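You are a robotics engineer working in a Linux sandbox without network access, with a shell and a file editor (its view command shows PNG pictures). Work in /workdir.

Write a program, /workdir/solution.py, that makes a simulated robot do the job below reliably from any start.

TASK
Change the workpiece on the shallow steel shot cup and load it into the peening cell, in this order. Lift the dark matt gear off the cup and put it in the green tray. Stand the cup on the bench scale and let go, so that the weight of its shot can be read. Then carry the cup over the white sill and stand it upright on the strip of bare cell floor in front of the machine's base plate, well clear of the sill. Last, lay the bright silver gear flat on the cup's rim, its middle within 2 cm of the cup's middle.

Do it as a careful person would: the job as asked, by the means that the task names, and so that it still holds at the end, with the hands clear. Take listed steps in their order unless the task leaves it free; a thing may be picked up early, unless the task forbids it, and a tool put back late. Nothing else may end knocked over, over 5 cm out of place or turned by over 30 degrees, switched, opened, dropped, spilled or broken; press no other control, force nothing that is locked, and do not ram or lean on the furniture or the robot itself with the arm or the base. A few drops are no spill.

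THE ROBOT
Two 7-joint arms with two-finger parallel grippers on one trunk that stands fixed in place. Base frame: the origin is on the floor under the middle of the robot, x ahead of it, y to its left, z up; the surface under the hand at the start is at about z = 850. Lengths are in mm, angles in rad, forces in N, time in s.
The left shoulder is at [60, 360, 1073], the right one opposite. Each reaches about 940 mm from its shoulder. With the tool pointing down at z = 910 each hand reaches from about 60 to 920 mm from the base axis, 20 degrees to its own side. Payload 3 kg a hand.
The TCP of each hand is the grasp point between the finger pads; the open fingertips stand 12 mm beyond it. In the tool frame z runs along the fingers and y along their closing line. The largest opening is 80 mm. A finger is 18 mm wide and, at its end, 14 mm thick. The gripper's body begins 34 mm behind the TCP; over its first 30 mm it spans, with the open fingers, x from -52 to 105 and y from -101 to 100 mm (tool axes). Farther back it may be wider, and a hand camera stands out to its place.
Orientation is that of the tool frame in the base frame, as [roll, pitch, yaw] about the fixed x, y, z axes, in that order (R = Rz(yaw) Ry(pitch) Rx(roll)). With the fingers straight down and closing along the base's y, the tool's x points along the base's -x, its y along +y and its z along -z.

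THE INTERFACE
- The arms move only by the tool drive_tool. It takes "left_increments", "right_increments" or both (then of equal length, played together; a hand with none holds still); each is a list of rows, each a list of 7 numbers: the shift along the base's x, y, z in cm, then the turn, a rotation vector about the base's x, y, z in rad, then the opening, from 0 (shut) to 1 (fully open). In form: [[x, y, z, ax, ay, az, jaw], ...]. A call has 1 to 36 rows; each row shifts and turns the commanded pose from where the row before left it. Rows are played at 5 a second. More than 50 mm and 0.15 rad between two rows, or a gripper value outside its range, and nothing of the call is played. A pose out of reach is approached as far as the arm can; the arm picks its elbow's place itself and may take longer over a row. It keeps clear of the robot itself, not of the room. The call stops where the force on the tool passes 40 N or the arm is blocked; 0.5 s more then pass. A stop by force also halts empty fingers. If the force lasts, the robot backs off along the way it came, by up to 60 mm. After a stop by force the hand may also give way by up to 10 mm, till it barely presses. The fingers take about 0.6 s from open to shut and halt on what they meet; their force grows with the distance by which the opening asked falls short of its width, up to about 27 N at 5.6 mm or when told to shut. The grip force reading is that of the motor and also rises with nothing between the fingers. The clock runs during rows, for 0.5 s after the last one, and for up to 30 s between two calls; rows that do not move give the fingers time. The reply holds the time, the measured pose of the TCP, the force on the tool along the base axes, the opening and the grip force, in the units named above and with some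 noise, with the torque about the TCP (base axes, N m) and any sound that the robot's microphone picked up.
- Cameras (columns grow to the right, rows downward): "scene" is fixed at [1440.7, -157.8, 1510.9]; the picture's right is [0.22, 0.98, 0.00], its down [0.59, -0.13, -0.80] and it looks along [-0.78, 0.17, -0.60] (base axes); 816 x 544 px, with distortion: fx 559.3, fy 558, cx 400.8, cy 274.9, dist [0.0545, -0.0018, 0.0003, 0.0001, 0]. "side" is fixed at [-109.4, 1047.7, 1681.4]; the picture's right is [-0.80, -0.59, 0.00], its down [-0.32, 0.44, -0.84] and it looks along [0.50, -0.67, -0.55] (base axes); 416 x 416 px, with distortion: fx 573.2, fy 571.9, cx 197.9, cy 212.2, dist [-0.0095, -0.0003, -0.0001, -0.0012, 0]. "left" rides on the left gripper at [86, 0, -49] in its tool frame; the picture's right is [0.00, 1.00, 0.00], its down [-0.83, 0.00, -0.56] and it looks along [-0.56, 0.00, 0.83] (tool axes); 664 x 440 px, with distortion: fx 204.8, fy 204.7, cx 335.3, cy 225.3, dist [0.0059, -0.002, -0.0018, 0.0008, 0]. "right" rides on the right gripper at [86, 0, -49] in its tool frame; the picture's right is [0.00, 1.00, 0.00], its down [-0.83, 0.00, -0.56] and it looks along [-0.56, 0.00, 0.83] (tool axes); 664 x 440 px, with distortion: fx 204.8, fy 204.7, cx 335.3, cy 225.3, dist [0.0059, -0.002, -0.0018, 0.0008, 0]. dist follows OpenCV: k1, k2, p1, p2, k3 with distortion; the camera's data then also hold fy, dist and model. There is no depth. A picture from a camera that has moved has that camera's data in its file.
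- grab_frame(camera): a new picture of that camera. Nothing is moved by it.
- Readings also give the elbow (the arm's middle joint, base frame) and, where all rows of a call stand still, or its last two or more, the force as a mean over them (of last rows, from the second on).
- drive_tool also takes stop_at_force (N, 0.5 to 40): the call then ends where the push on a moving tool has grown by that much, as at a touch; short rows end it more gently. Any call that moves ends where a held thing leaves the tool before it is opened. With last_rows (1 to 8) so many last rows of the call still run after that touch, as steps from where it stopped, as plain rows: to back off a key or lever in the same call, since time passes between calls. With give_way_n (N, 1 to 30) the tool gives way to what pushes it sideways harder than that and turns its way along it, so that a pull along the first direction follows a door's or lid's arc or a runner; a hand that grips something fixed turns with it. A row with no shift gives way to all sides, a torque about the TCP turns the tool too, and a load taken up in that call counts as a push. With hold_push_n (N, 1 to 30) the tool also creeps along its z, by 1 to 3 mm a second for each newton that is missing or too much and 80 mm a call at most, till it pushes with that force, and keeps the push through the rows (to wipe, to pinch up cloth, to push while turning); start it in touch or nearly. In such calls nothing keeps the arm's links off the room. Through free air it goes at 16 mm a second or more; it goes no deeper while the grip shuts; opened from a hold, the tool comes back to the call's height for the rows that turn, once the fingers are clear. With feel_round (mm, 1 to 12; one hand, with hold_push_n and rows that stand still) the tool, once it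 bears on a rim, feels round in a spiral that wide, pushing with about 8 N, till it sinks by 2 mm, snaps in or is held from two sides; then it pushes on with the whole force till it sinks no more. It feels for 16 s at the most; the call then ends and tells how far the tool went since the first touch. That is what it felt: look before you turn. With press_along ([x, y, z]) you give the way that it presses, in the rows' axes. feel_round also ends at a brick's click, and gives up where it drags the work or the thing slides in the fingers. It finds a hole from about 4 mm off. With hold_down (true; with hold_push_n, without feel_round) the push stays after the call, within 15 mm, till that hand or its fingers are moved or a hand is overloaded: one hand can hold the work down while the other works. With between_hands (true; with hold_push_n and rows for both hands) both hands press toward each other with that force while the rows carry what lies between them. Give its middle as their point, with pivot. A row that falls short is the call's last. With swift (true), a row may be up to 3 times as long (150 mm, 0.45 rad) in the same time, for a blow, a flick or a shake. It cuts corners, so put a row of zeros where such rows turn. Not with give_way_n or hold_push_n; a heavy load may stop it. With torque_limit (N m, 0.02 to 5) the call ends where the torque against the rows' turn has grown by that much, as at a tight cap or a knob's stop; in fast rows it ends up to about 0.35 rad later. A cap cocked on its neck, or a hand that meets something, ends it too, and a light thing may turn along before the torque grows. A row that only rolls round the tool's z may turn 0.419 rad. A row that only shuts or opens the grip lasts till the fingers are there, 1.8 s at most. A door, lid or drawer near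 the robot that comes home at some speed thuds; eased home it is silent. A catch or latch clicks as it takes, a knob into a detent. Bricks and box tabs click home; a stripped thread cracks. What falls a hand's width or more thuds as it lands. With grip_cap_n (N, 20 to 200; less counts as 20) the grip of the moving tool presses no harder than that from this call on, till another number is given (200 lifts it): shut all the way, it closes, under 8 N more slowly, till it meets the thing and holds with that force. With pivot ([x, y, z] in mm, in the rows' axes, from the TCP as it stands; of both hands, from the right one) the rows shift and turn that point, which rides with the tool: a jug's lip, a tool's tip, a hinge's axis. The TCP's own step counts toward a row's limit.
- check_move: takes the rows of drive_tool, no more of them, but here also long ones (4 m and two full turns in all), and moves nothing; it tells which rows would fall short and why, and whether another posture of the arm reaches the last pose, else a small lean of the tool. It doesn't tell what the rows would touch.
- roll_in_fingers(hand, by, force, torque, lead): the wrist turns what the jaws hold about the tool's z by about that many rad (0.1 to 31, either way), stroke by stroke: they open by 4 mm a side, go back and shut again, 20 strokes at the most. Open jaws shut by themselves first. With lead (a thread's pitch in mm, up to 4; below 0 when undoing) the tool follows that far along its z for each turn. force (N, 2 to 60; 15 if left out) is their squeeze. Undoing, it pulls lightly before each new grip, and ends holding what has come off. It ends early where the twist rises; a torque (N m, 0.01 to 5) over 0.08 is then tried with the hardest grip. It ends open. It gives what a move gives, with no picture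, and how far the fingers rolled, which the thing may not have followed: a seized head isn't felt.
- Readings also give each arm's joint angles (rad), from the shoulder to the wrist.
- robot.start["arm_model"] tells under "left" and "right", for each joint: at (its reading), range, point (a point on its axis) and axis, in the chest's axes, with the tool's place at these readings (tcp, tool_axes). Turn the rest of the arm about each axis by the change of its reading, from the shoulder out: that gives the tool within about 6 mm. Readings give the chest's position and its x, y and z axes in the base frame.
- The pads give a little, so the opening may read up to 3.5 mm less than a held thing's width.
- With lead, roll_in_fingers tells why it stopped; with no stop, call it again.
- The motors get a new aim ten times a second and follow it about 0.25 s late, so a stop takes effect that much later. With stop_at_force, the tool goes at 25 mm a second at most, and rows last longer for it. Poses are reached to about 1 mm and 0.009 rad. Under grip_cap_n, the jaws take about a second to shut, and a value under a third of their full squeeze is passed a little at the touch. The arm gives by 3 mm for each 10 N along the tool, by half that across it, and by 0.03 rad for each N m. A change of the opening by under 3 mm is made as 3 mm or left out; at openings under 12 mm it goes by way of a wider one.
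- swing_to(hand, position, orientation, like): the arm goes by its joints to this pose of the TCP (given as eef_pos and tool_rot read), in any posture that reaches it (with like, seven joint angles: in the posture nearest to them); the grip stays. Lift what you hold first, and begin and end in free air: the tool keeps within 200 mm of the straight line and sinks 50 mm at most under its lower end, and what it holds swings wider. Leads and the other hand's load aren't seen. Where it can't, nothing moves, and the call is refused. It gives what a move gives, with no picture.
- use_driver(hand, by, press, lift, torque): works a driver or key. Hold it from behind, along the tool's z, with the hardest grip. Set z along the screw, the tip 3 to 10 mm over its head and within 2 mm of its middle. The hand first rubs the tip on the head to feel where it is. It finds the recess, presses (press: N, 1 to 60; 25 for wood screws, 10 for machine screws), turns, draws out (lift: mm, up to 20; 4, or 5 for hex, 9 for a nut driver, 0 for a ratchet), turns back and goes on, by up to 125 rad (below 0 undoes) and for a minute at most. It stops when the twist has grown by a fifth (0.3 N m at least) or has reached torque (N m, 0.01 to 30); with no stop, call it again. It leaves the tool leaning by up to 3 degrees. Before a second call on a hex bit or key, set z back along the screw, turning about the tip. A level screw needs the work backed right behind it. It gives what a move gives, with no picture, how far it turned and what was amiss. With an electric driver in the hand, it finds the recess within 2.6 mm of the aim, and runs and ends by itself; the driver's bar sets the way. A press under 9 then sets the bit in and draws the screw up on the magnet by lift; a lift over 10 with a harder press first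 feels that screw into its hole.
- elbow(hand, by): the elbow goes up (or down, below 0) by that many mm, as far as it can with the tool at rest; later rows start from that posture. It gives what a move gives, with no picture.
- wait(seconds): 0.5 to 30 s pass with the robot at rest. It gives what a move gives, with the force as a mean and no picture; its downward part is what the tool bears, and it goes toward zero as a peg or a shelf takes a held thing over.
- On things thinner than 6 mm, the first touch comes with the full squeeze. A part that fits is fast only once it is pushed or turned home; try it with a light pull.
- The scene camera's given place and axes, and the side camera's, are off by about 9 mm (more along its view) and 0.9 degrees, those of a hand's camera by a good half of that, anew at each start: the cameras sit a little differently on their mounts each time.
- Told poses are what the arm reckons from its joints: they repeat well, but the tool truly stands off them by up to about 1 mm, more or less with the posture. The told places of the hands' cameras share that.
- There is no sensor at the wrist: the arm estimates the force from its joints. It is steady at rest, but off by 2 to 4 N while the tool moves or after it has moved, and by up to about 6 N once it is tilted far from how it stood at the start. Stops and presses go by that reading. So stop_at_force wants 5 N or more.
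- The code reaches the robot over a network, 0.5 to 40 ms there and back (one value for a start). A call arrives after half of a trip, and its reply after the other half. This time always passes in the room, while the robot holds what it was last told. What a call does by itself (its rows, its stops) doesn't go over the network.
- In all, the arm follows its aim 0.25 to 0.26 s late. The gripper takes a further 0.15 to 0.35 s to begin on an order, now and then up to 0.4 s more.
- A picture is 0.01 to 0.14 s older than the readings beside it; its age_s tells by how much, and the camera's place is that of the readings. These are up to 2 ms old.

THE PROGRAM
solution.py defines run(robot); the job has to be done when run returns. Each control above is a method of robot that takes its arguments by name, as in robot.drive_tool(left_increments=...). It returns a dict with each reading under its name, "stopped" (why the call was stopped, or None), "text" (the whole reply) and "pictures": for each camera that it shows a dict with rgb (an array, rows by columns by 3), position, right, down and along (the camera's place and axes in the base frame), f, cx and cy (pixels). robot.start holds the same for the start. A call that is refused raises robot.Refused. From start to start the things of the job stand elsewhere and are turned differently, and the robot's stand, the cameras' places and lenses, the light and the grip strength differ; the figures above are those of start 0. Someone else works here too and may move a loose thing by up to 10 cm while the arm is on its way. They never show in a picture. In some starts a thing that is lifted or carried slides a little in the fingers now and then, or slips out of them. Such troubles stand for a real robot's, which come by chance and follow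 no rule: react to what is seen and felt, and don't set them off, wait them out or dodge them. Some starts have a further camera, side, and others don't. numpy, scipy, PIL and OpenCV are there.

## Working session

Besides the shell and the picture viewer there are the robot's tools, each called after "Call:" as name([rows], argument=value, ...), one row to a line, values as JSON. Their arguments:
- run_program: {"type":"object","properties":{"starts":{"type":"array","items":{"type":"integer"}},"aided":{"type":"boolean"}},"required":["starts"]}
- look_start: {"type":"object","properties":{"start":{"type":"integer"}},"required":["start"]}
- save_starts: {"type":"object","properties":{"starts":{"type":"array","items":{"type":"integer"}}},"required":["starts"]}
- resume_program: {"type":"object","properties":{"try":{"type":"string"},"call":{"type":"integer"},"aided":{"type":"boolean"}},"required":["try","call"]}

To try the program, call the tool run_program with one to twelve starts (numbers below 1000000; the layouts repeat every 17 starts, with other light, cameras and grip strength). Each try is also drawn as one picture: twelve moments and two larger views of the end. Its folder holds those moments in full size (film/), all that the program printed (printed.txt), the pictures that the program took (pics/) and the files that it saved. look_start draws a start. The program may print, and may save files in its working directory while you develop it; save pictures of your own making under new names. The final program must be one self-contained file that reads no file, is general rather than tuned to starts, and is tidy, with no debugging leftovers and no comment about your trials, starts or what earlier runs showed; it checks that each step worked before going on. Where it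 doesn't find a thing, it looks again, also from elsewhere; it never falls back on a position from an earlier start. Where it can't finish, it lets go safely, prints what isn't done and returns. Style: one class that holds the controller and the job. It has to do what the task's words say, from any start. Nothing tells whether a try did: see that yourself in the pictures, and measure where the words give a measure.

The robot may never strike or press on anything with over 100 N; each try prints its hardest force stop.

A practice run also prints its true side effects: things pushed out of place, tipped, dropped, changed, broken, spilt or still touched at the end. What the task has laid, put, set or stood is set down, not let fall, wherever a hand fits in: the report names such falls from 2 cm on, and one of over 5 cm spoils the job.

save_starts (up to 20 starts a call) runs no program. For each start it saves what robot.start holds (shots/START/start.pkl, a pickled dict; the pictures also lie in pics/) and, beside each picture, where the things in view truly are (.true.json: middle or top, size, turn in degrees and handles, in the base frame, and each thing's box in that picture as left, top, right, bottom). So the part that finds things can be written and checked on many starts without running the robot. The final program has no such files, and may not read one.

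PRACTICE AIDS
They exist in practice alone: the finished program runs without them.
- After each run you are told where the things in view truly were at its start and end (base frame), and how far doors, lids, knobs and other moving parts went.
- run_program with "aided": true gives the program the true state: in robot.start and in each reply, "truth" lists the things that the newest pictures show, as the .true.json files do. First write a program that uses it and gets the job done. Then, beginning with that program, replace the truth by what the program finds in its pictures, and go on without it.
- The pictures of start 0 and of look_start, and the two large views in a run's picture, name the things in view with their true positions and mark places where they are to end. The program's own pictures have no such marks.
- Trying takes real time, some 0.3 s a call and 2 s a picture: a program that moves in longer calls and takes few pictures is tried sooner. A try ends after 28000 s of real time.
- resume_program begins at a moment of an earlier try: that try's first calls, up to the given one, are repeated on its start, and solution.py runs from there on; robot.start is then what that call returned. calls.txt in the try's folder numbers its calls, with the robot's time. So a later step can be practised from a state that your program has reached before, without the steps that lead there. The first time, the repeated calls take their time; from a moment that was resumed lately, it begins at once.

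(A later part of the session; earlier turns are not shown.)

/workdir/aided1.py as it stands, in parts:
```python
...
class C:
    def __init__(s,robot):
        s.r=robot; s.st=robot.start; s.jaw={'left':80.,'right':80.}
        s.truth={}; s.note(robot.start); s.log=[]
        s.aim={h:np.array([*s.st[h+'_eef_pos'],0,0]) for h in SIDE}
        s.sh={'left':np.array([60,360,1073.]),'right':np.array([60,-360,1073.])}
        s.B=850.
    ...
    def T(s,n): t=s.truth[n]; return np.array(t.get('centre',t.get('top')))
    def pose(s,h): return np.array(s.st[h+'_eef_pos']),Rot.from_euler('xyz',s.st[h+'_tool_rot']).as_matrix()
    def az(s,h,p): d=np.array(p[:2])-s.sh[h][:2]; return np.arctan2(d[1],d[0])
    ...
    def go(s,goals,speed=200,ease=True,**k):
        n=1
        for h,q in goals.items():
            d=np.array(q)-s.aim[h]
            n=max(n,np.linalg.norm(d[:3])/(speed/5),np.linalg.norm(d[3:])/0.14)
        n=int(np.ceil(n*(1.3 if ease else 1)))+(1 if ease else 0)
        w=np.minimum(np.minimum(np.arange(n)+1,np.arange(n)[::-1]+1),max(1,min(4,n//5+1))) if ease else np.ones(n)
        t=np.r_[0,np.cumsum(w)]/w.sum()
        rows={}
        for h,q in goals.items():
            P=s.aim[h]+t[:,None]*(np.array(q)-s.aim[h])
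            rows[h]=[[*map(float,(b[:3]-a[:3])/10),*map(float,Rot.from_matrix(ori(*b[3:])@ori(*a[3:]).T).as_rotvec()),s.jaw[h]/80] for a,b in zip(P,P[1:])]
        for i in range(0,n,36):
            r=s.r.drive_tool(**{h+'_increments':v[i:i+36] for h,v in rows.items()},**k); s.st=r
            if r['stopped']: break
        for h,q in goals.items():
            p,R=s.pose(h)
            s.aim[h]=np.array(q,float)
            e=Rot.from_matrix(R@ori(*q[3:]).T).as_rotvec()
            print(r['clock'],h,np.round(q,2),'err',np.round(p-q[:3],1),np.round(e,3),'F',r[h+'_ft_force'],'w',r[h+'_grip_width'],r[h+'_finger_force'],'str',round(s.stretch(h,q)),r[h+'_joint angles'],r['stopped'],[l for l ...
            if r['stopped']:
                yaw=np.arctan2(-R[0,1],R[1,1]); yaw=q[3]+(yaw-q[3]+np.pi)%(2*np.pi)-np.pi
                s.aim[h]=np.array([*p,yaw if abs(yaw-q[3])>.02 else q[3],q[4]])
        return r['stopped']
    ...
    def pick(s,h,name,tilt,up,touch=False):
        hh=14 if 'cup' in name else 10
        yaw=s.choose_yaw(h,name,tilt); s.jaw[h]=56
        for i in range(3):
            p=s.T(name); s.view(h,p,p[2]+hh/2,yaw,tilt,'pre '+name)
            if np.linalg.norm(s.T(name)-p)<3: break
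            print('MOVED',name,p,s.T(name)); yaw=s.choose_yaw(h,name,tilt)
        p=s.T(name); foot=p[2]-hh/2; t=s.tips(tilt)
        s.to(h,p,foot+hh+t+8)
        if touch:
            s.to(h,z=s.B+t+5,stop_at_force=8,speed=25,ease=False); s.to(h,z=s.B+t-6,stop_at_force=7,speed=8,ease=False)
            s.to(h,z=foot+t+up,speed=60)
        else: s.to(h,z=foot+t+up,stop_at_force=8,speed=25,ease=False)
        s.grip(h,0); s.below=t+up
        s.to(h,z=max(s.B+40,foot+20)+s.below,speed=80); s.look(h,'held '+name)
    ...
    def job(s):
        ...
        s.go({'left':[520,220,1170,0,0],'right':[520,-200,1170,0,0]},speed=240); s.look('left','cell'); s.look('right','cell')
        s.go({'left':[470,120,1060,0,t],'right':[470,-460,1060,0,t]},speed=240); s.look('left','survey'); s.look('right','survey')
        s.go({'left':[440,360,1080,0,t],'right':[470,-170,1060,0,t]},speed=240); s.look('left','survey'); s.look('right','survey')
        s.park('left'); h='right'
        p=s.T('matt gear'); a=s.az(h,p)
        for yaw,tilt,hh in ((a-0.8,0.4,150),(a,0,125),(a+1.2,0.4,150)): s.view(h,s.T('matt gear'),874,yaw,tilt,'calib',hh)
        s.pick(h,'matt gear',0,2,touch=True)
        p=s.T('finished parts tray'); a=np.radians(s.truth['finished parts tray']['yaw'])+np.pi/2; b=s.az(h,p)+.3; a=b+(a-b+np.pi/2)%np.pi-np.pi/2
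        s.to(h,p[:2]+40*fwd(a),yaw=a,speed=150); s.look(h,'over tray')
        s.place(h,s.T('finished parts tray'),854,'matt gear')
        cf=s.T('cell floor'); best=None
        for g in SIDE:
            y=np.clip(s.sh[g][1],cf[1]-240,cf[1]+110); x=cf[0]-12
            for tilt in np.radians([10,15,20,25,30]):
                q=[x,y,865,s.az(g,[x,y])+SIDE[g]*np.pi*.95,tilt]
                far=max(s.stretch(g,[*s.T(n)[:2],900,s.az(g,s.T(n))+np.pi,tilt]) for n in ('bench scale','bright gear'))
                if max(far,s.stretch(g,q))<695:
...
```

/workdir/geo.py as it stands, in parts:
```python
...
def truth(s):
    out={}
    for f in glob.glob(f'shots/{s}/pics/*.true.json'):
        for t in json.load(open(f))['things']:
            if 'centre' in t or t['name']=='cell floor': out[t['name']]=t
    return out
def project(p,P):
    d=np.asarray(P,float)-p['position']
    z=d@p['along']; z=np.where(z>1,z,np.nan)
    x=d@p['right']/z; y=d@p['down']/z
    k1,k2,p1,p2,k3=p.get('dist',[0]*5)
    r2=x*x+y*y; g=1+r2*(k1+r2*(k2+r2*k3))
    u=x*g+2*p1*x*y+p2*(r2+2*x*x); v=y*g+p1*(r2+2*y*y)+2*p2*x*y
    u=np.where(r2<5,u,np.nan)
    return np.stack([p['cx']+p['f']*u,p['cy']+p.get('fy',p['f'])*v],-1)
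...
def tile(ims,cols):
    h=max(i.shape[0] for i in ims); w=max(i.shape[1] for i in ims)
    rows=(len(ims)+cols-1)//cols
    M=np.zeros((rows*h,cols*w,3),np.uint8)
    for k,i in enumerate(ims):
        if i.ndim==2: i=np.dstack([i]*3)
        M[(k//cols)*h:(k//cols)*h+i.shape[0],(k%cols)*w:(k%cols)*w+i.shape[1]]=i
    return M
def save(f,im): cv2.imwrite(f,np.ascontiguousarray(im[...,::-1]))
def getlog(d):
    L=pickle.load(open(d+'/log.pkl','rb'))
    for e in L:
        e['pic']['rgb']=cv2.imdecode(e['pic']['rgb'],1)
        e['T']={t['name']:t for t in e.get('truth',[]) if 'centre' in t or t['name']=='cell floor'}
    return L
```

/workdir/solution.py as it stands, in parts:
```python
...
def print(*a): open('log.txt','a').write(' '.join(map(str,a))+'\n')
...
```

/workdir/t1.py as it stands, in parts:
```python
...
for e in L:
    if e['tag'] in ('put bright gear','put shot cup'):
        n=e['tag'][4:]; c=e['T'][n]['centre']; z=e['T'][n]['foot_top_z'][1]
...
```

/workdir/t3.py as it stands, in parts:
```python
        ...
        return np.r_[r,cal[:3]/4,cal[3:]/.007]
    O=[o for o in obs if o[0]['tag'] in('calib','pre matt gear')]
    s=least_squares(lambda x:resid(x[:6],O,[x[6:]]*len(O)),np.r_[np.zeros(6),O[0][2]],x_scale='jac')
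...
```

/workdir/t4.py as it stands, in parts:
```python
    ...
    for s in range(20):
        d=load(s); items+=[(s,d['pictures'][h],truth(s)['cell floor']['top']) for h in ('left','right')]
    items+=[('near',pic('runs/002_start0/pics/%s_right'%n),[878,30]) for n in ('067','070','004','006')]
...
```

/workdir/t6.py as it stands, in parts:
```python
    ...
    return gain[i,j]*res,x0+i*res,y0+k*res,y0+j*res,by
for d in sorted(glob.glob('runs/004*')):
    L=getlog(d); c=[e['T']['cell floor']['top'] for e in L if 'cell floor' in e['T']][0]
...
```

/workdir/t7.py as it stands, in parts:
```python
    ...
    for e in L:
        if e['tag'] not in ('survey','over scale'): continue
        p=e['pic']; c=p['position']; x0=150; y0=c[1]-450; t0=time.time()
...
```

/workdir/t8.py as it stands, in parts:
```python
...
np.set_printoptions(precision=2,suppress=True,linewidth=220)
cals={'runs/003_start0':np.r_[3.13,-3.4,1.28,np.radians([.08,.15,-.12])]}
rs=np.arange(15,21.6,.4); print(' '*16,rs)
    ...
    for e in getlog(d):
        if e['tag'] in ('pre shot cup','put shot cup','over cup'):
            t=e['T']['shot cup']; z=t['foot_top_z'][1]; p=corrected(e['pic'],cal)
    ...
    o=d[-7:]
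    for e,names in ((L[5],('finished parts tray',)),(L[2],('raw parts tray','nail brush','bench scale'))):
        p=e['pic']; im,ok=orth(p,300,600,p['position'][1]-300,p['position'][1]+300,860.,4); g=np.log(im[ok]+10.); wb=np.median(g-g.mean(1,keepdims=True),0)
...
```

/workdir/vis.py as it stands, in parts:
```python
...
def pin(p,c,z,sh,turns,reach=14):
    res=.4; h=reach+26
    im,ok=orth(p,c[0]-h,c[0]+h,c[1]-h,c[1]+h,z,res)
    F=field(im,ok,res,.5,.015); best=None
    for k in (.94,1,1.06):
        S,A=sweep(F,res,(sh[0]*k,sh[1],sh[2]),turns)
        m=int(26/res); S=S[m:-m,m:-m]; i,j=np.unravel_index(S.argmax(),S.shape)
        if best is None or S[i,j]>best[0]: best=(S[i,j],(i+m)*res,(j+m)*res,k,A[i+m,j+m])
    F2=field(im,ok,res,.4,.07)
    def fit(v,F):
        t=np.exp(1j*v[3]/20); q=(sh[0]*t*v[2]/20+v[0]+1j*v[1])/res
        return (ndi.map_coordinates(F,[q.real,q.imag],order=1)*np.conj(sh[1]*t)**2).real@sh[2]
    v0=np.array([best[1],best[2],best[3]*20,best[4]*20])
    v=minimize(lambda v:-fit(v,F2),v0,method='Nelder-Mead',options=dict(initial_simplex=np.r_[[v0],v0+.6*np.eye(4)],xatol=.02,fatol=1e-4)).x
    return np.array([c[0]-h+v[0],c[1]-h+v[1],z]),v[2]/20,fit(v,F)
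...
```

```bash
cd /workdir && python3 - <<'E'
from geo import *
L=getlog('runs/003_start0')
print([(i,e['tag'],e['hand'][0]) for i,e in enumerate(L)])
idx=[i for i,e in enumerate(L) if e['tag'] in ('pre matt gear','held matt gear','over tray','put matt gear','held shot cup','over scale','over cup','put bright gear','held bright gear')]
ims=[]
for i in idx[:9]:
    im=L[i]['pic']['rgb'].copy(); cv2.putText(im,L[i]['tag'],(5,20),0,.7,(255,255,0),2); ims.append(im)
save('v/a.png',tile(ims,3))
E
cat runs/003_start0/printed.txt | cut -c1-200 | head -70
```

```text
[(0, 'cell', 'l'), (1, 'cell', 'r'), (2, 'survey', 'l'), (3, 'survey', 'r'), (4, 'survey', 'l'), (5, 'survey', 'r'), (6, 'calib', 'r'), (7, 'calib', 'r'), (8, 'calib', 'r'), (9, 'pre matt gear', 'r'), (10, 'held matt gear', 'r'), (11, 'over tray', 'r'), (12, 'put matt gear', 'r'), (13, 'pre shot cup', 'r'), (14, 'held shot cup', 'r'), (15, 'over scale', 'r'), (16, 'put shot cup', 'r'), (17, 'pre shot cup', 'r'), (18, 'held shot cup', 'r'), (19, 'carry cup', 'r'), (20, 'over floor', 'r'), (21, 'put shot cup', 'r'), (22, 'pre bright gear', 'r'), (23, 'held bright gear', 'r'), (24, 'over cup', 'r'), (25, 'put bright gear', 'r')]
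1.6 left [ 520  220 1170    0    0] err [-0.4 -0.6  0.3] [ 0.002 -0.002  0.001] F [-0.3, 1.0, -2.2] w 80.0 0.0 str 497 [0.154, -0.257, 0.129, 2.094, 0.033, 1.302, 0.271] None []
1.6 right [ 520 -200 1170    0    0] err [ 0.  -0.4 -0.1] [-0.001 -0.     0.002] F [-2.8, -0.8, 0.6] w 80.0 0.0 str 502 [0.188, -0.237, 0.131, 2.075, 0.031, 1.302, 0.305] None []
  look cell {'matt gear': ([500.0, 39.0, 869.0], 0), 'shot cup': ([500.0, 39.0, 857.0], 0), 'bright gear': ([512.0, -30.0, 855.0], 0)}
  look cell {'matt gear': ([500.0, 39.0, 869.0], 0), 'shot cup': ([500.0, 39.0, 857.0], 0), 'bright gear': ([512.0, -30.0, 855.0], 0)}
4.2 left [4.70e+02 1.20e+02 1.06e+03 0.00e+00 3.50e-01] err [-0.1  0.3 -0.3] [ 0.003 -0.     0.   ] F [-1.1, 1.4, 0.2] w 80.0 0.1 str 499 [0.239, -0.019, 0.227, 2.082, 0.159, 1.398, 0.415] None []
4.2 right [ 4.70e+02 -4.60e+02  1.06e+03  0.00e+00  3.50e-01] err [ 0.4 -0.7 -1.2] [ 0.005 -0.     0.006] F [-1.4, 0.9, 0.8] w 80.0 0.2 str 459 [-0.031, -0.155, -0.171, 2.232, -0.091, 1.407, -0.171] N
  look survey {'matt gear': ([500.0, 39.0, 869.0], 0), 'shot cup': ([500.0, 39.0, 857.0], 0), 'bright gear': ([512.0, -30.0, 855.0], 0)}
  look survey {'matt gear': ([500.0, 39.0, 869.0], 0), 'shot cup': ([500.0, 39.0, 857.0], 0), 'bright gear': ([512.0, -30.0, 855.0], 0)}
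6.8 left [4.40e+02 3.60e+02 1.08e+03 0.00e+00 3.50e-01] err [-0.3  0.2 -0.4] [ 0.001 -0.     0.003] F [-1.4, -0.8, -0.4] w 80.0 0.0 str 435 [0.028, -0.295, -0.026, 2.323, -0.007, 1.464, 0.009] None []
6.8 right [ 4.70e+02 -1.70e+02  1.06e+03  0.00e+00  3.50e-01] err [ 0.5  0.3 -0.8] [ 0.001 -0.     0.003] F [-1.3, -0.3, 0.6] w 80.0 0.1 str 481 [0.23, -0.079, 0.145, 2.15, 0.14, 1.398, 0.323] None []
  look survey {'matt gear': ([500.0, 39.0, 869.0], 0), 'shot cup': ([500.0, 39.0, 857.0], 0), 'bright gear': ([512.0, -30.0, 855.0], 0)}
  look survey {'matt gear': ([500.0, 39.0, 869.0], 0), 'shot cup': ([500.0, 39.0, 857.0], 0), 'bright gear': ([512.0, -30.0, 855.0], 0)}
8.1 left [4.40e+02 3.60e+02 1.08e+03 0.00e+00 3.50e-01] err [-0.2 -0.1 -0.3] [ 0.003 -0.     0.   ] F [-1.3, -1.0, -0.4] w 80.0 0.1 str 435 [0.028, -0.295, -0.026, 2.321, -0.009, 1.464, 0.009] None []
9.8 left [ 380  520 1120    0    0] err [-0.5 -0.2 -0.9] [-0.002  0.005 -0.004] F [-0.7, -1.4, -1.7] w 80.0 0.0 str 371 [-0.143, -0.654, -0.271, 2.536, -0.173, 1.251, -0.309] None []
12.2 right [ 5.1510e+02  3.8040e+01  9.4538e+02 -6.0000e-02  4.0000e-01] err [-0.4 -0.1 -0.9] [-0.003  0.001  0.005] F [-1.8, -2.6, 1.2] w 80.0 0.1 str 587 [0.421, 0.494, 0.26, 1.702, 0.147, 1.271, 0.
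  look calib {'matt gear': ([500.0, 39.0, 869.0], 0), 'shot cup': ([500.0, 39.0, 857.0], 0), 'bright gear': ([512.0, -30.0, 855.0], 0)}
14.8 right [5.3037e+02 6.6540e+01 9.5000e+02 7.4000e-01 0.0000e+00] err [ 0.   0.2 -0.5] [-0.001 -0.004  0.003] F [-1.3, -1.2, 1.9] w 80.0 0.0 str 553 [0.443, 0.408, 0.321, 1.859, -0.166, 0.897, 0.105
  look calib {'matt gear': ([500.0, 39.0, 869.0], 0), 'shot cup': ([500.0, 39.0, 857.0], 0), 'bright gear': ([512.0, -30.0, 855.0], 0)}
18.0 right [4.9459e+02 5.3130e+01 9.4538e+02 1.9400e+00 4.0000e-01] err [0.  0.5 0.5] [ 0.002 -0.001  0.005] F [0.7, -0.1, 0.1] w 80.0 0.0 str 554 [0.487, 0.431, 0.414, 1.831, -0.559, 1.185, -0.771] N
  look calib {'matt gear': ([500.0, 39.0, 869.0], 0), 'shot cup': ([500.0, 39.0, 857.0], 0), 'bright gear': ([512.0, -30.0, 855.0], 0)}
  yaw (np.float64(20.453722769397952), np.float64(1.1365693076505117), 25)
20.6 right [517.25  76.2  950.     1.14   0.  ] err [-0.5  0.1 -0.4] [ 0.002 -0.005  0.001] F [-1.7, -0.5, 0.5] w 56.0 0.0 str 550 [0.405, 0.407, 0.389, 1.874, -0.195, 0.892, -0.25] None []
  look pre matt gear {'matt gear': ([500.0, 39.0, 869.0], 0), 'shot cup': ([500.0, 39.0, 857.0], 0), 'bright gear': ([512.0, -30.0, 855.0], 0)}
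22.0 right [500.    39.   894.     1.14   0.  ] err [-1.3  0.8 -0.2] [ 0.003 -0.005  0.004] F [-0.8, 0.2, 1.0] w 56.0 0.0 str 507 [0.377, 0.398, 0.37, 2.056, -0.216, 0.719, -0.255] None []
23.7 right [500.    39.   867.     1.14   0.  ] err [-0.6  0.1  0.2] [ 0.002 -0.005  0.004] F [-1.8, 0.3, 1.7] w 56.0 0.2 str 506 [0.391, 0.45, 0.351, 2.056, -0.246, 0.67, -0.237] None []
25.4 right [500.    39.   856.     1.14   0.  ] err [-0.4  0.3  6.6] [ 0.003 -0.003  0.004] F [-1.6, 0.5, 2.4] w 56.0 0.1 str 506 [0.393, 0.459, 0.349, 2.056, -0.25, 0.661, -0.236] stopped in row 6 (r
26.6 right [499.6   39.3  878.     1.14   0.  ] err [-0.4 -0.1 -0.4] [ 0.002 -0.005  0.003] F [-1.7, 0.5, 0.6] w 56.0 0.0 str 506 [0.386, 0.429, 0.36, 2.058, -0.234, 0.688, -0.244] None []
  grip right 0 37.1 26.9 [-1.7, 0.5, 0.6]
29.8 right [499.6   39.3  904.     1.14   0.  ] err [-0.1 -0.5  0. ] [ 0.002 -0.005  0.003] F [-1.2, -0.4, -0.6] w 37.1 27.4 str 507 [0.372, 0.379, 0.377, 2.054, -0.204, 0.74, -0.265] None []
  look held matt gear {'matt gear': ([500.0, 39.0, 895.0], 0), 'shot cup': ([500.0, 39.0, 857.0], 0), 'bright gear': ([512.0, -30.0, 855.0], 0)}
33.0 right [ 6.6478e+02 -1.5982e+02  9.0400e+02  1.0000e-01  0.0000e+00] err [-0.6 -0.2 -0.6] [-0.003 -0.006  0.007] F [-1.5, -0.2, 0.7] w 37.1 27.4 str 550 [0.223, 0.464, 0.103, 1.881, -0.07, 0.794, 
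  look over tray {'matt gear': ([665.0, -161.0, 895.0], 0), 'shot cup': ([500.0, 39.0, 857.0], 0), 'bright gear': ([512.0, -30.0, 855.0], 0)}
34.4 right [ 6.25e+02 -1.64e+02  9.04e+02  1.00e-01  0.00e+00] err [ 0.  -0.1  0.1] [-0.001 -0.     0.007] F [0.2, 0.3, -0.5] w 37.1 27.6 str 511 [0.225, 0.368, 0.113, 2.035, -0.059, 0.742, 0.262] Non
36.1 right [ 6.25e+02 -1.64e+02  8.74e+02  1.00e-01  0.00e+00] err [ 0.2  0.1 -0.6] [-0.001 -0.     0.007] F [-1.8, -1.6, 0.9] w 37.1 26.9 str 510 [0.229, 0.424, 0.106, 2.039, -0.07, 0.681, 0.269] Non
38.3 right [ 6.25e+02 -1.64e+02  8.62e+02  1.00e-01  0.00e+00] err [0.3 0.  5.6] [-0.001 -0.     0.007] F [-1.8, -1.5, 2.0] w 37.1 26.9 str 510 [0.23, 0.436, 0.105, 2.039, -0.072, 0.67, 0.271] stopped
  grip right 54 54.2 0.0 [-1.8, -1.4, 1.8]
40.8 right [ 6.253e+02 -1.640e+02  9.080e+02  1.000e-01  0.000e+00] err [-0.3  0.2  0. ] [-0.001 -0.     0.007] F [-2.1, -0.8, -0.1] w 54.2 0.1 str 512 [0.225, 0.361, 0.113, 2.033, -0.059, 0.75, 0.262
41.9 right [ 6.253e+02 -1.640e+02  9.400e+02  1.000e-01  0.000e+00] err [-0.6  0.4  0.3] [-0.001 -0.     0.007] F [-1.1, -0.3, -0.1] w 54.2 0.0 str 516 [0.222, 0.305, 0.119, 2.021, -0.049, 0.817, 0.25
43.1 right [ 6.6578e+02 -1.5971e+02  9.4000e+02  1.0000e-01  0.0000e+00] err [-1.   0.2  0. ] [-0.001  0.002  0.007] F [-2.3, -2.1, -0.3] w 54.2 0.1 str 555 [0.22, 0.414, 0.11, 1.855, -0.058, 0.878, 0
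  look put matt gear {'matt gear': ([626.0, -165.0, 859.0], 0), 'shot cup': ([500.0, 39.0, 857.0], 0), 'bright gear': ([512.0, -30.0, 855.0], 0)}
PLAN (np.float64(78.93469577321815), 'right', [np.float64(866.0), np.float64(-210.0), 865, np.float64(3.1685122530065706), np.float64(0.2617993877991494)])
  yaw (np.float64(20.453722769397952), np.float64(1.1365693076505117), 25)
45.9 right [517.25  76.2  940.     1.14   0.  ] err [-0.5  0.2  0.3] [ 0.001 -0.002  0.001] F [-1.5, -0.7, 0.9] w 54.2 0.1 str 549 [0.417, 0.421, 0.377, 1.88, -0.197, 0.876, -0.248] None []
  look pre shot cup {'matt gear': ([626.0, -165.0, 859.0], 0), 'shot cup': ([500.0, 39.0, 857.0], 0), 'bright gear': ([512.0, -30.0, 855.0], 0)}
47.3 right [500.    39.   884.     1.14   0.  ] err [-0.4 -0.1 -0.4] [ 0.002 -0.001  0.   ] F [-1.2, -0.9, 0.1] w 54.2 0.1 str 506 [0.387, 0.415, 0.356, 2.056, -0.22, 0.703, -0.253] None []
48.8 right [500.    39.   863.5    1.14   0.  ] err [-0.2 -0.2 -0.2] [ 0.002 -0.001  0.   ] F [-1.4, -0.4, 1.0] w 54.2 0.1 str 506 [0.4, 0.457, 0.342, 2.054, -0.241, 0.667, -0.237] None []
  grip right 0 38.9 27.1 [-1.3, -0.6, 1.0]
52.0 right [500.    39.   903.5    1.14   0.  ] err [-0.9 -0.4 -0.4] [ 0.002 -0.001  0.   ] F [-1.3, -1.2, -0.6] w 38.9 26.5 str 507 [0.379, 0.379, 0.368, 2.053, -0.199, 0.742, -0.265] None []
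  look held shot cup {'matt gear': ([626.0, -165.0, 859.0], 0), 'shot cup': ([500.0, 39.0, 897.0], 0), 'bright gear': ([512.0, -30.0, 855.0], 0)}
55.0 right [414.  222.  903.5   0.    0. ] err [-0.3  0.2  0.1] [-0.004 -0.002  0.011] F [-1.2, -0.9, -0.4] w 38.9 26.8 str 594 [0.845, 0.6, 0.211, 1.665, -0.155, 0.895, 1.107] None []
  look over scale {'matt gear': ([626.0, -165.0, 859.0], 0), 'shot cup': ([416.0, 221.0, 897.0], 1), 'bright gear': ([512.0, -30.0, 855.0], 0)}
56.2 right [384.  222.  903.5   0.    0. ] err [-0.4 -0.5 -0.2] [-0.002 -0.002  0.002] F [-1.5, 0.0, 0.0] w 38.9 27.0 str 579 [0.869, 0.555, 0.22, 1.742, -0.155, 0.862, 1.157] None []
57.6 right [384.  222.  887.5   0.    0. ] err [-0.4  0.   0.2] [-0.002 -0.002  0.002] F [-2.9, 0.1, 1.5] w 38.9 26.3 str 579 [0.873, 0.581, 0.215, 1.744, -0.161, 0.834, 1.161] None []
59.8 right [384.  222.  875.5   0.    0. ] err [-0.2  0.5  5.8] [ 0.004 -0.002  0.002] F [-2.4, 0.5, 1.5] w 38.9 26.8 str 578 [0.874, 0.592, 0.213, 1.747, -0.164, 0.815, 1.161] stopped in row 8 (right
  grip right 54 53.9 0.1 [-2.4, 1.1, 1.2]
62.3 right [383.8 222.5 921.5   0.    0. ] err [-0.2 -0.6  0.1] [ 0.004 -0.002  0.002] F [-1.9, 0.2, -0.2] w 53.9 0.0 str 581 [0.866, 0.527, 0.225, 1.738, -0.145, 0.887, 1.15] None []
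63.4 right [383.8 222.5 958.    0.    0. ] err [-0.2 -1.   0. ] [ 0.004 -0.002  0.002] F [-1.7, -1.3, -1.3] w 53.9 0.1 str 586 [0.86, 0.476, 0.234, 1.719, -0.131, 0.958, 1.141] None []
64.6 right [425. 222. 958.   0.   0.] err [-0.4 -0.6  0.5] [ 0.004 -0.002  0.004] F [-2.4, -0.7, 0.3] w 53.9 0.1 str 606 [0.829, 0.538, 0.218, 1.616, -0.131, 0.998, 1.084] None []
  look put shot cup {'matt gear': ([626.0, -165.0, 859.0], 0), 'shot cup': ([385.0, 221.0, 875.0], 0), 'bright gear': ([512.0, -30.0, 855.0], 0)}
  yaw (np.float64(24.84311930639734), np.float64(-0.03922017340066497), 25)
68.5 right [ 4.1037e+02  2.2000e+02  9.3741e+02 -4.0000e-02  2.6000e-01] err [-0.7 -0.7 -0.4] [ 0.001 -0.002  0.002] F [-1.8, 0.2, 1.6] w 56.8 0.0 str 623 [0.744, 0.627, 0.288, 1.529, 0.063, 1.143, 0.
  look pre shot cup {'matt gear': ([626.0, -165.0, 859.0], 0), 'shot cup': ([385.0, 221.0, 875.0], 0), 'bright gear': ([512.0, -30.0, 855.0], 0)}
69.7 right [ 3.8500e+02  2.2100e+02  9.0392e+02 -4.0000e-02  2.6000e-01] err [-0.9 -0.9 -0. ] [ 0.001 -0.002  0.002] F [-2.5, -0.9, 0.9] w 56.8 0.0 str 606 [0.764, 0.628, 0.293, 1.62, 0.065, 1.044, 1.
71.3 right [ 3.8500e+02  2.2100e+02  8.8312e+02 -4.0000e-02  2.6000e-01] err [-0.6 -0.9 -0.8] [ 0.001 -0.002  0.002] F [-2.5, 0.0, 1.0] w 56.8 0.2 str 605 [0.768, 0.661, 0.29, 1.623, 0.059, 1.007, 1.0
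  grip right 0 38.9 27.1 [-2.6, 0.0, 0.9]
74.1 right [ 3.8500e+02  2.2100e+02  9.0512e+02 -4.0000e-02  2.6000e-01] err [-0.8 -0.9 -0.7] [ 0.001 -0.002  0.002] F [-1.9, -0.1, -1.0] w 38.9 27.0 str 606 [0.764, 0.628, 0.293, 1.62, 0.065, 1.045, 
  look held shot cup {'matt gear': ([626.0, -165.0, 859.0], 0), 'shot cup': ([385.0, 219.0, 897.0], 0), 'bright gear': ([512.0, -30.0, 855.0], 0)}
79.7 right [ 3.8500e+02 -2.1000e+02  9.0512e+02 -4.0000e-02  2.6000e-01] err [-0.8 -1.4 -0.8] [ 0.001 -0.002  0.002] F [-2.1, 0.8, 1.5] w 38.9 26.6 str 325 [0.307, -0.145, 0.087, 2.691, 0.162, 0.838, 
86.4 right [ 6.4800e+02 -2.1000e+02  9.1412e+02  3.1700e+00  2.6000e-01] err [-0.8 -0.9 -1.1] [ 0.001  0.004 -0.003] F [-2.3, -1.0, -0.5] w 38.9 27.0 str 470 [-0.045, 0.318, 0.286, 2.187, -0.34, 0.414
  look carry cup {'matt gear': ([626.0, -165.0, 859.0], 0), 'shot cup': ([647.0, -212.0, 905.0], 0), 'bright gear': ([512.0, -30.0, 855.0], 0)}
```

View /workdir/v/a.png

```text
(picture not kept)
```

```bash
mkdir -p /workdir && cd /workdir && cat > core.py <<'E'
"""Change the workpiece on the shot cup and load the cup into the peening cell.

Lengths are in mm and angles in rad, in the robot's base frame. A thing's place
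is the middle of its top. A hand's pose is (x, y, z, yaw, tilt): fingers down,
leaned by tilt about their closing line so that the camera's side rises. Points
in a level plane are complex numbers, x + iy.
"""
import itertools

import cv2
import numpy as np
from scipy import fft, ndimage, optimize
from scipy.spatial.transform import Rotation

MATT, BRIGHT, CUP = "matt gear", "bright gear", "cup"
TRAY, SCALE, FLOOR = "green tray", "scale", "cell floor"

# The robot.
SIDE = {"left": 1, "right": -1}
SHOULDER = {"left": np.array([60.0, 360.0, 1073.0]), "right": np.array([60.0, -360.0, 1073.0])}
DOWN = np.diag([-1.0, 1.0, -1.0])
CAMERA = np.array([86.0, 0.0, -49.0])
FOLDED, STRETCHED = 242.0, 697.0  # usable distances from shoulder to wrist
SWIVELS = np.arange(-1.4, 3.25, 0.1)  # usable yaws, counted inward from the arm's direction
TILTS = np.radians([0, 10, 15, 20, 25, 30])
READY = 56.0  # opening with which the fingers pass a gear or the cup
HAND_HULL = np.array(
    [(x, side * y, z) for side in (-1, 1) for x in (-9, 9) for y, z in ((28, 12), (42, 12), (50, -10))]
    + [(x, y, -34) for x in (-52, 30) for y in range(-100, 101, 50)]
    + [(105, -30, -40), (105, 30, -40)], float)

# The things: heights, the height at which each bears a load, and footprints.
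BENCH = 850.0
HEIGHT = {MATT: 10.0, BRIGHT: 10.0, CUP: 14.0, TRAY: 22.0, SCALE: 18.0, FLOOR: 0.0}
SEAT = {TRAY: 4.0, SCALE: 18.0, CUP: 14.0, FLOOR: 0.0}
SIZE = {TRAY: (250.0, 115.0), SCALE: (170.0, 220.0)}
RADIUS = 21.0
SILL_HEIGHT, SILL_WIDTH, STRIP_WIDTH = 38.0, 28.0, 250.0
TOLERANCE = {TRAY: 25.0, SCALE: 35.0, FLOOR: 25.0, CUP: 7.0}

# How each thing is matched: grid pitch, blur, faintest edge, turns to try, least score.
GEAR_SEARCH = (1.0, 0.5, 0.015, np.radians(np.arange(0, 20, 5)), 0.3)
SEARCH = {
    MATT: GEAR_SEARCH,
    BRIGHT: GEAR_SEARCH,
    CUP: (0.8, 0.5, 0.015, [0.0], 0.4),
    TRAY: (3.0, 3.0, 0.02, np.radians(np.arange(0, 180, 3)), 0.45),
    SCALE: (2.5, 2.0, 0.004, np.radians(np.arange(0, 360, 3)), 0.5),
}
CLOSE_SCORE = {MATT: 0.4, BRIGHT: 0.4, CUP: 0.4}

# Poses of the left and the right hand from which the cell and the bench are seen.
CELL_LOOKS = [
    ((520, 240, 1160, 0, -0.26), (520, -200, 1160, 0, -0.26)),
    ((520, 420, 1200, 0, -0.3), (520, 0, 1200, 0, -0.3)),
    ((500, 60, 1120, 0, -0.2), (500, -380, 1120, 0, -0.2)),
]
BENCH_LOOKS = [
    ((480, 120, 1070, 0, 0.35), (480, -460, 1070, 0, 0.35)),
    ((440, 360, 1080, 0, 0.35), (480, -170, 1070, 0, 0.35)),
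    ((400, 0, 1060, 0, 0.35), (420, -600, 1060, 0, 0.35)),
    ((520, 240, 1080, 0, 0.2), (400, -320, 1060, 0, 0.35)),
    ((380, 480, 1080, 0, 0.35), (530, -30, 1060, 0, 0.2)),
]


class Job:
    """The arms' controller, the picture analysis and the steps of the job."""

    def __init__(self, robot):
        self.robot = robot
        self.troubles = (RuntimeError, LookupError, robot.Refused)
        self.reading = robot.start
        self.aim = {hand: self.measured(hand) for hand in SIDE}
        self.opening = dict.fromkeys(SIDE, 80.0)
        self.mount_error = {}  # shift and turn of each calibrated hand camera
        self.hand = None  # the hand at work; the other one is parked
        self.held = None
        self.hang = 0.0  # how far the held thing's underside is below the TCP
        self.bench = BENCH
        self.sill = None  # x of the sill's far edge
        self.plate = None  # y of the base plate's two ends
        self.place = {}
        self.turn = {}
        self.clutter = np.zeros(0, complex)
        self.outlines = self.make_outlines()

    # ------------------------------------------------------------- geometry

    @staticmethod
    def flat(point):
        return point[0] + 1j * point[1]

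    @staticmethod
    def apart(a, b):
        return float(np.hypot(a[0] - b[0], a[1] - b[1]))

    @staticmethod
    def axes(pose):
        return Rotation.from_euler("ZY", pose[3:]).as_matrix() @ DOWN

    @staticmethod
    def tip_depth(tilt):
        """How far the lowest corner of a fingertip is below the TCP."""
        return 12 * np.cos(tilt) + 9 * np.sin(tilt)

    def azimuth(self, hand, point):
        return np.angle(self.flat(point) - self.flat(SHOULDER[hand]))

    def stretch(self, hand, pose):
        """Distance from the shoulder to the wrist with the hand at this pose."""
        fingers = self.axes(pose)[:, 2]
        arm = pose[:3] - 207 * fingers - SHOULDER[hand]
        along = arm @ fingers
        return np.hypot(along, np.linalg.norm(arm - along * fingers) - 88)

    def within_reach(self, hand, pose):
        """The pose, shifted toward or away from the shoulder if the arm needs that."""
        stretch = self.stretch(hand, pose)
        shift = np.clip(stretch, FOLDED - 10, STRETCHED + 8) - stretch
        angle = self.azimuth(hand, pose)
        return pose + shift * np.array([np.cos(angle), np.sin(angle), 0, 0, 0])

    def view_pose(self, place, yaw, tilt, rise=0.0):
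        """The pose from which the camera sees a place clear of the fingers."""
        camera = self.axes([0, 0, 0, yaw, tilt]) @ CAMERA
        z = rise + (self.travel_height(place[0]) if self.held else place[2] + 70)
        ahead = (z + camera[2] - place[2]) * np.tan(0.38 - tilt)
        spot = self.flat(place) - self.flat(camera) - ahead * np.exp(1j * yaw)
        return np.array([spot.real, spot.imag, z, yaw, tilt])

    def travel_height(self, x):
        """The lowest TCP height for moving about between the robot and x."""
        if not self.held:
            return self.bench + 75
        return self.bench + self.hang + (SILL_HEIGHT + 11 if x > self.sill - 110 else 40)

    def seat(self, target):
        """The point of the target on which a load is to stand."""
        return self.place[target] + [0, 0, SEAT[target] - HEIGHT[target]]

    def ground(self, point):
        """Height of the scale, the tray's bottom or the bench, whichever lies under the point."""
        for name, (length, width) in SIZE.items():
            local = (self.flat(point) - self.flat(self.place[name])) * np.exp(-1j * self.turn[name])
            if abs(local.real) < length / 2 and abs(local.imag) < width / 2:
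                return self.bench + SEAT[name]
        return self.bench

    # --------------------------------------------------------------- motion

    def measured(self, hand):
        position = self.reading[hand + "_eef_pos"]
        yaw, tilt, _ = Rotation.from_matrix(self.measured_axes(hand) @ DOWN).as_euler("ZYX")
        middle = self.azimuth(hand, position) - SIDE[hand] * SWIVELS.mean()
        return np.array([*position, middle + np.angle(np.exp(1j * (yaw - middle))), tilt])

    def measured_axes(self, hand):
        return Rotation.from_euler("xyz", self.reading[hand + "_tool_rot"]).as_matrix()

    def rows(self, hand, poses):
        """Rows of drive_tool that lead from the hand's aim through the poses."""
        position, axes = self.aim[hand][:3], self.axes(self.aim[hand])
        if Rotation.from_matrix(self.measured_axes(hand) @ axes.T).magnitude() > 0.015:
            axes = self.measured_axes(hand)
        rows = []
        for pose in poses:
            turn = Rotation.from_matrix(self.axes(pose) @ axes.T).as_rotvec()
            rows.append(np.r_[(pose[:3] - position) / 10, turn, self.opening[hand] / 80].tolist())
            position, axes = pose[:3], self.axes(pose)
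        return rows

    def move(self, goals, speed=220.0, touch=None):
        """Move hands to poses, starting and ending gently. With touch (N), tell if one was felt."""
        def line(hand, shares):
            start = self.aim[hand]
            return np.array([self.within_reach(hand, start + share * (goals[hand] - start)) for share in shares])

        steps = np.concatenate([np.diff(line(hand, np.linspace(0, 1, 21)), axis=0) for hand in goals]) * 20
        count = int(max(np.linalg.norm(steps[:, :3], axis=1).max() * 5 / speed,
                        np.linalg.norm(steps[:, 3:], axis=1).max() / 0.135)) + 1
        if count > 34:
            halfway = {hand: line(hand, [0.5])[0] for hand in goals}
            return self.move(halfway, speed, touch) or self.move(goals, speed, touch)
        pace = np.convolve(np.ones(count), np.ones(1 if touch else min(count + 1, 3)))
        paths = {hand: line(hand, np.cumsum(pace) / pace.sum()) for hand in goals}
        order = {hand + "_increments": self.rows(hand, path) for hand, path in paths.items()}
        if touch:
            order["stop_at_force"] = touch
        self.reading = self.robot.drive_tool(**order)
        stopped = self.reading["stopped"]
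        for hand, path in paths.items():
            actual = self.measured(hand)
            self.aim[hand] = path[-1]
            if stopped or np.linalg.norm(actual[:3] - path[-1][:3]) > 2:
                self.aim[hand][:3] = actual[:3]
            if np.linalg.norm(actual[3:] - path[-1][3:]) > 0.015:
                self.aim[hand][3:] = actual[3:]
        if self.held:
            self.check_hold(stopped)
        if stopped and not touch:
            raise RuntimeError(f"the arm was held up ({stopped})")
        return bool(stopped)

    def check_hold(self, stopped):
        """Raise if the held thing has left the fingers, noting where it fell."""
        if stopped:
            self.reading = self.robot.wait(seconds=0.5)
        if self.reading[self.hand + "_grip_width"] < 28:
            name, self.held = self.held, None
            fall = self.aim[self.hand]
            self.place[name] = np.array([fall[0], fall[1], self.ground(fall) + HEIGHT[name]])
            raise RuntimeError(f"the {name} slipped out of the fingers")

    def move_to_height(self, z, speed=90.0, touch=None):
        pose = self.aim[self.hand].copy()
        pose[2] = z
        return self.move({self.hand: pose}, speed, touch)

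    def travel(self, goal, hand=None):
        """Go to a pose above all low things, round the tall ones."""
        hand = hand or self.hand
        speed = 130.0 if self.held else 220.0
        start, goal = self.aim[hand].copy(), np.array(goal, float)
        lowest = self.travel_height(max(start[0], goal[0]))
        goal[2] = max(goal[2], lowest)
        if start[2] < lowest - 2:
            start[2] = lowest
            self.move({hand: start}, 90.0)
        tall = self.fixtures()
        rooms = [self.room(pose, tall) for pose in np.linspace(start, goal, 16)]
        if min(rooms) < min(rooms[0], rooms[-1], 25) - 3:
            for end in (start, goal):
                aside = end.copy()
                aside[1] = np.clip(end[1], self.plate[0] + 80, self.plate[1] - 50)
                if aside[1] != end[1]:
                    self.move({hand: aside}, speed)
        self.move({hand: goal}, speed)
        if np.linalg.norm(self.aim[hand][:3] - goal[:3]) > 2:
            self.move({hand: goal}, speed)

    def set_fingers(self, opening):
        """Open or shut the working hand and return the width that it reaches."""
        self.opening[self.hand] = opening
        self.reading = self.robot.drive_tool(**{self.hand + "_increments": [[0, 0, 0, 0, 0, 0, opening / 80]]})
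        return self.reading[self.hand + "_grip_width"]

    def park(self, hand):
        self.travel([300, 640 * SIDE[hand], 1150, 0, 0], hand)

    def employ(self, hand):
        """Make this the working hand, with the other one out of its way."""
        if hand != self.hand:
            self.park(next(other for other in SIDE if other != hand))
            self.hand = hand

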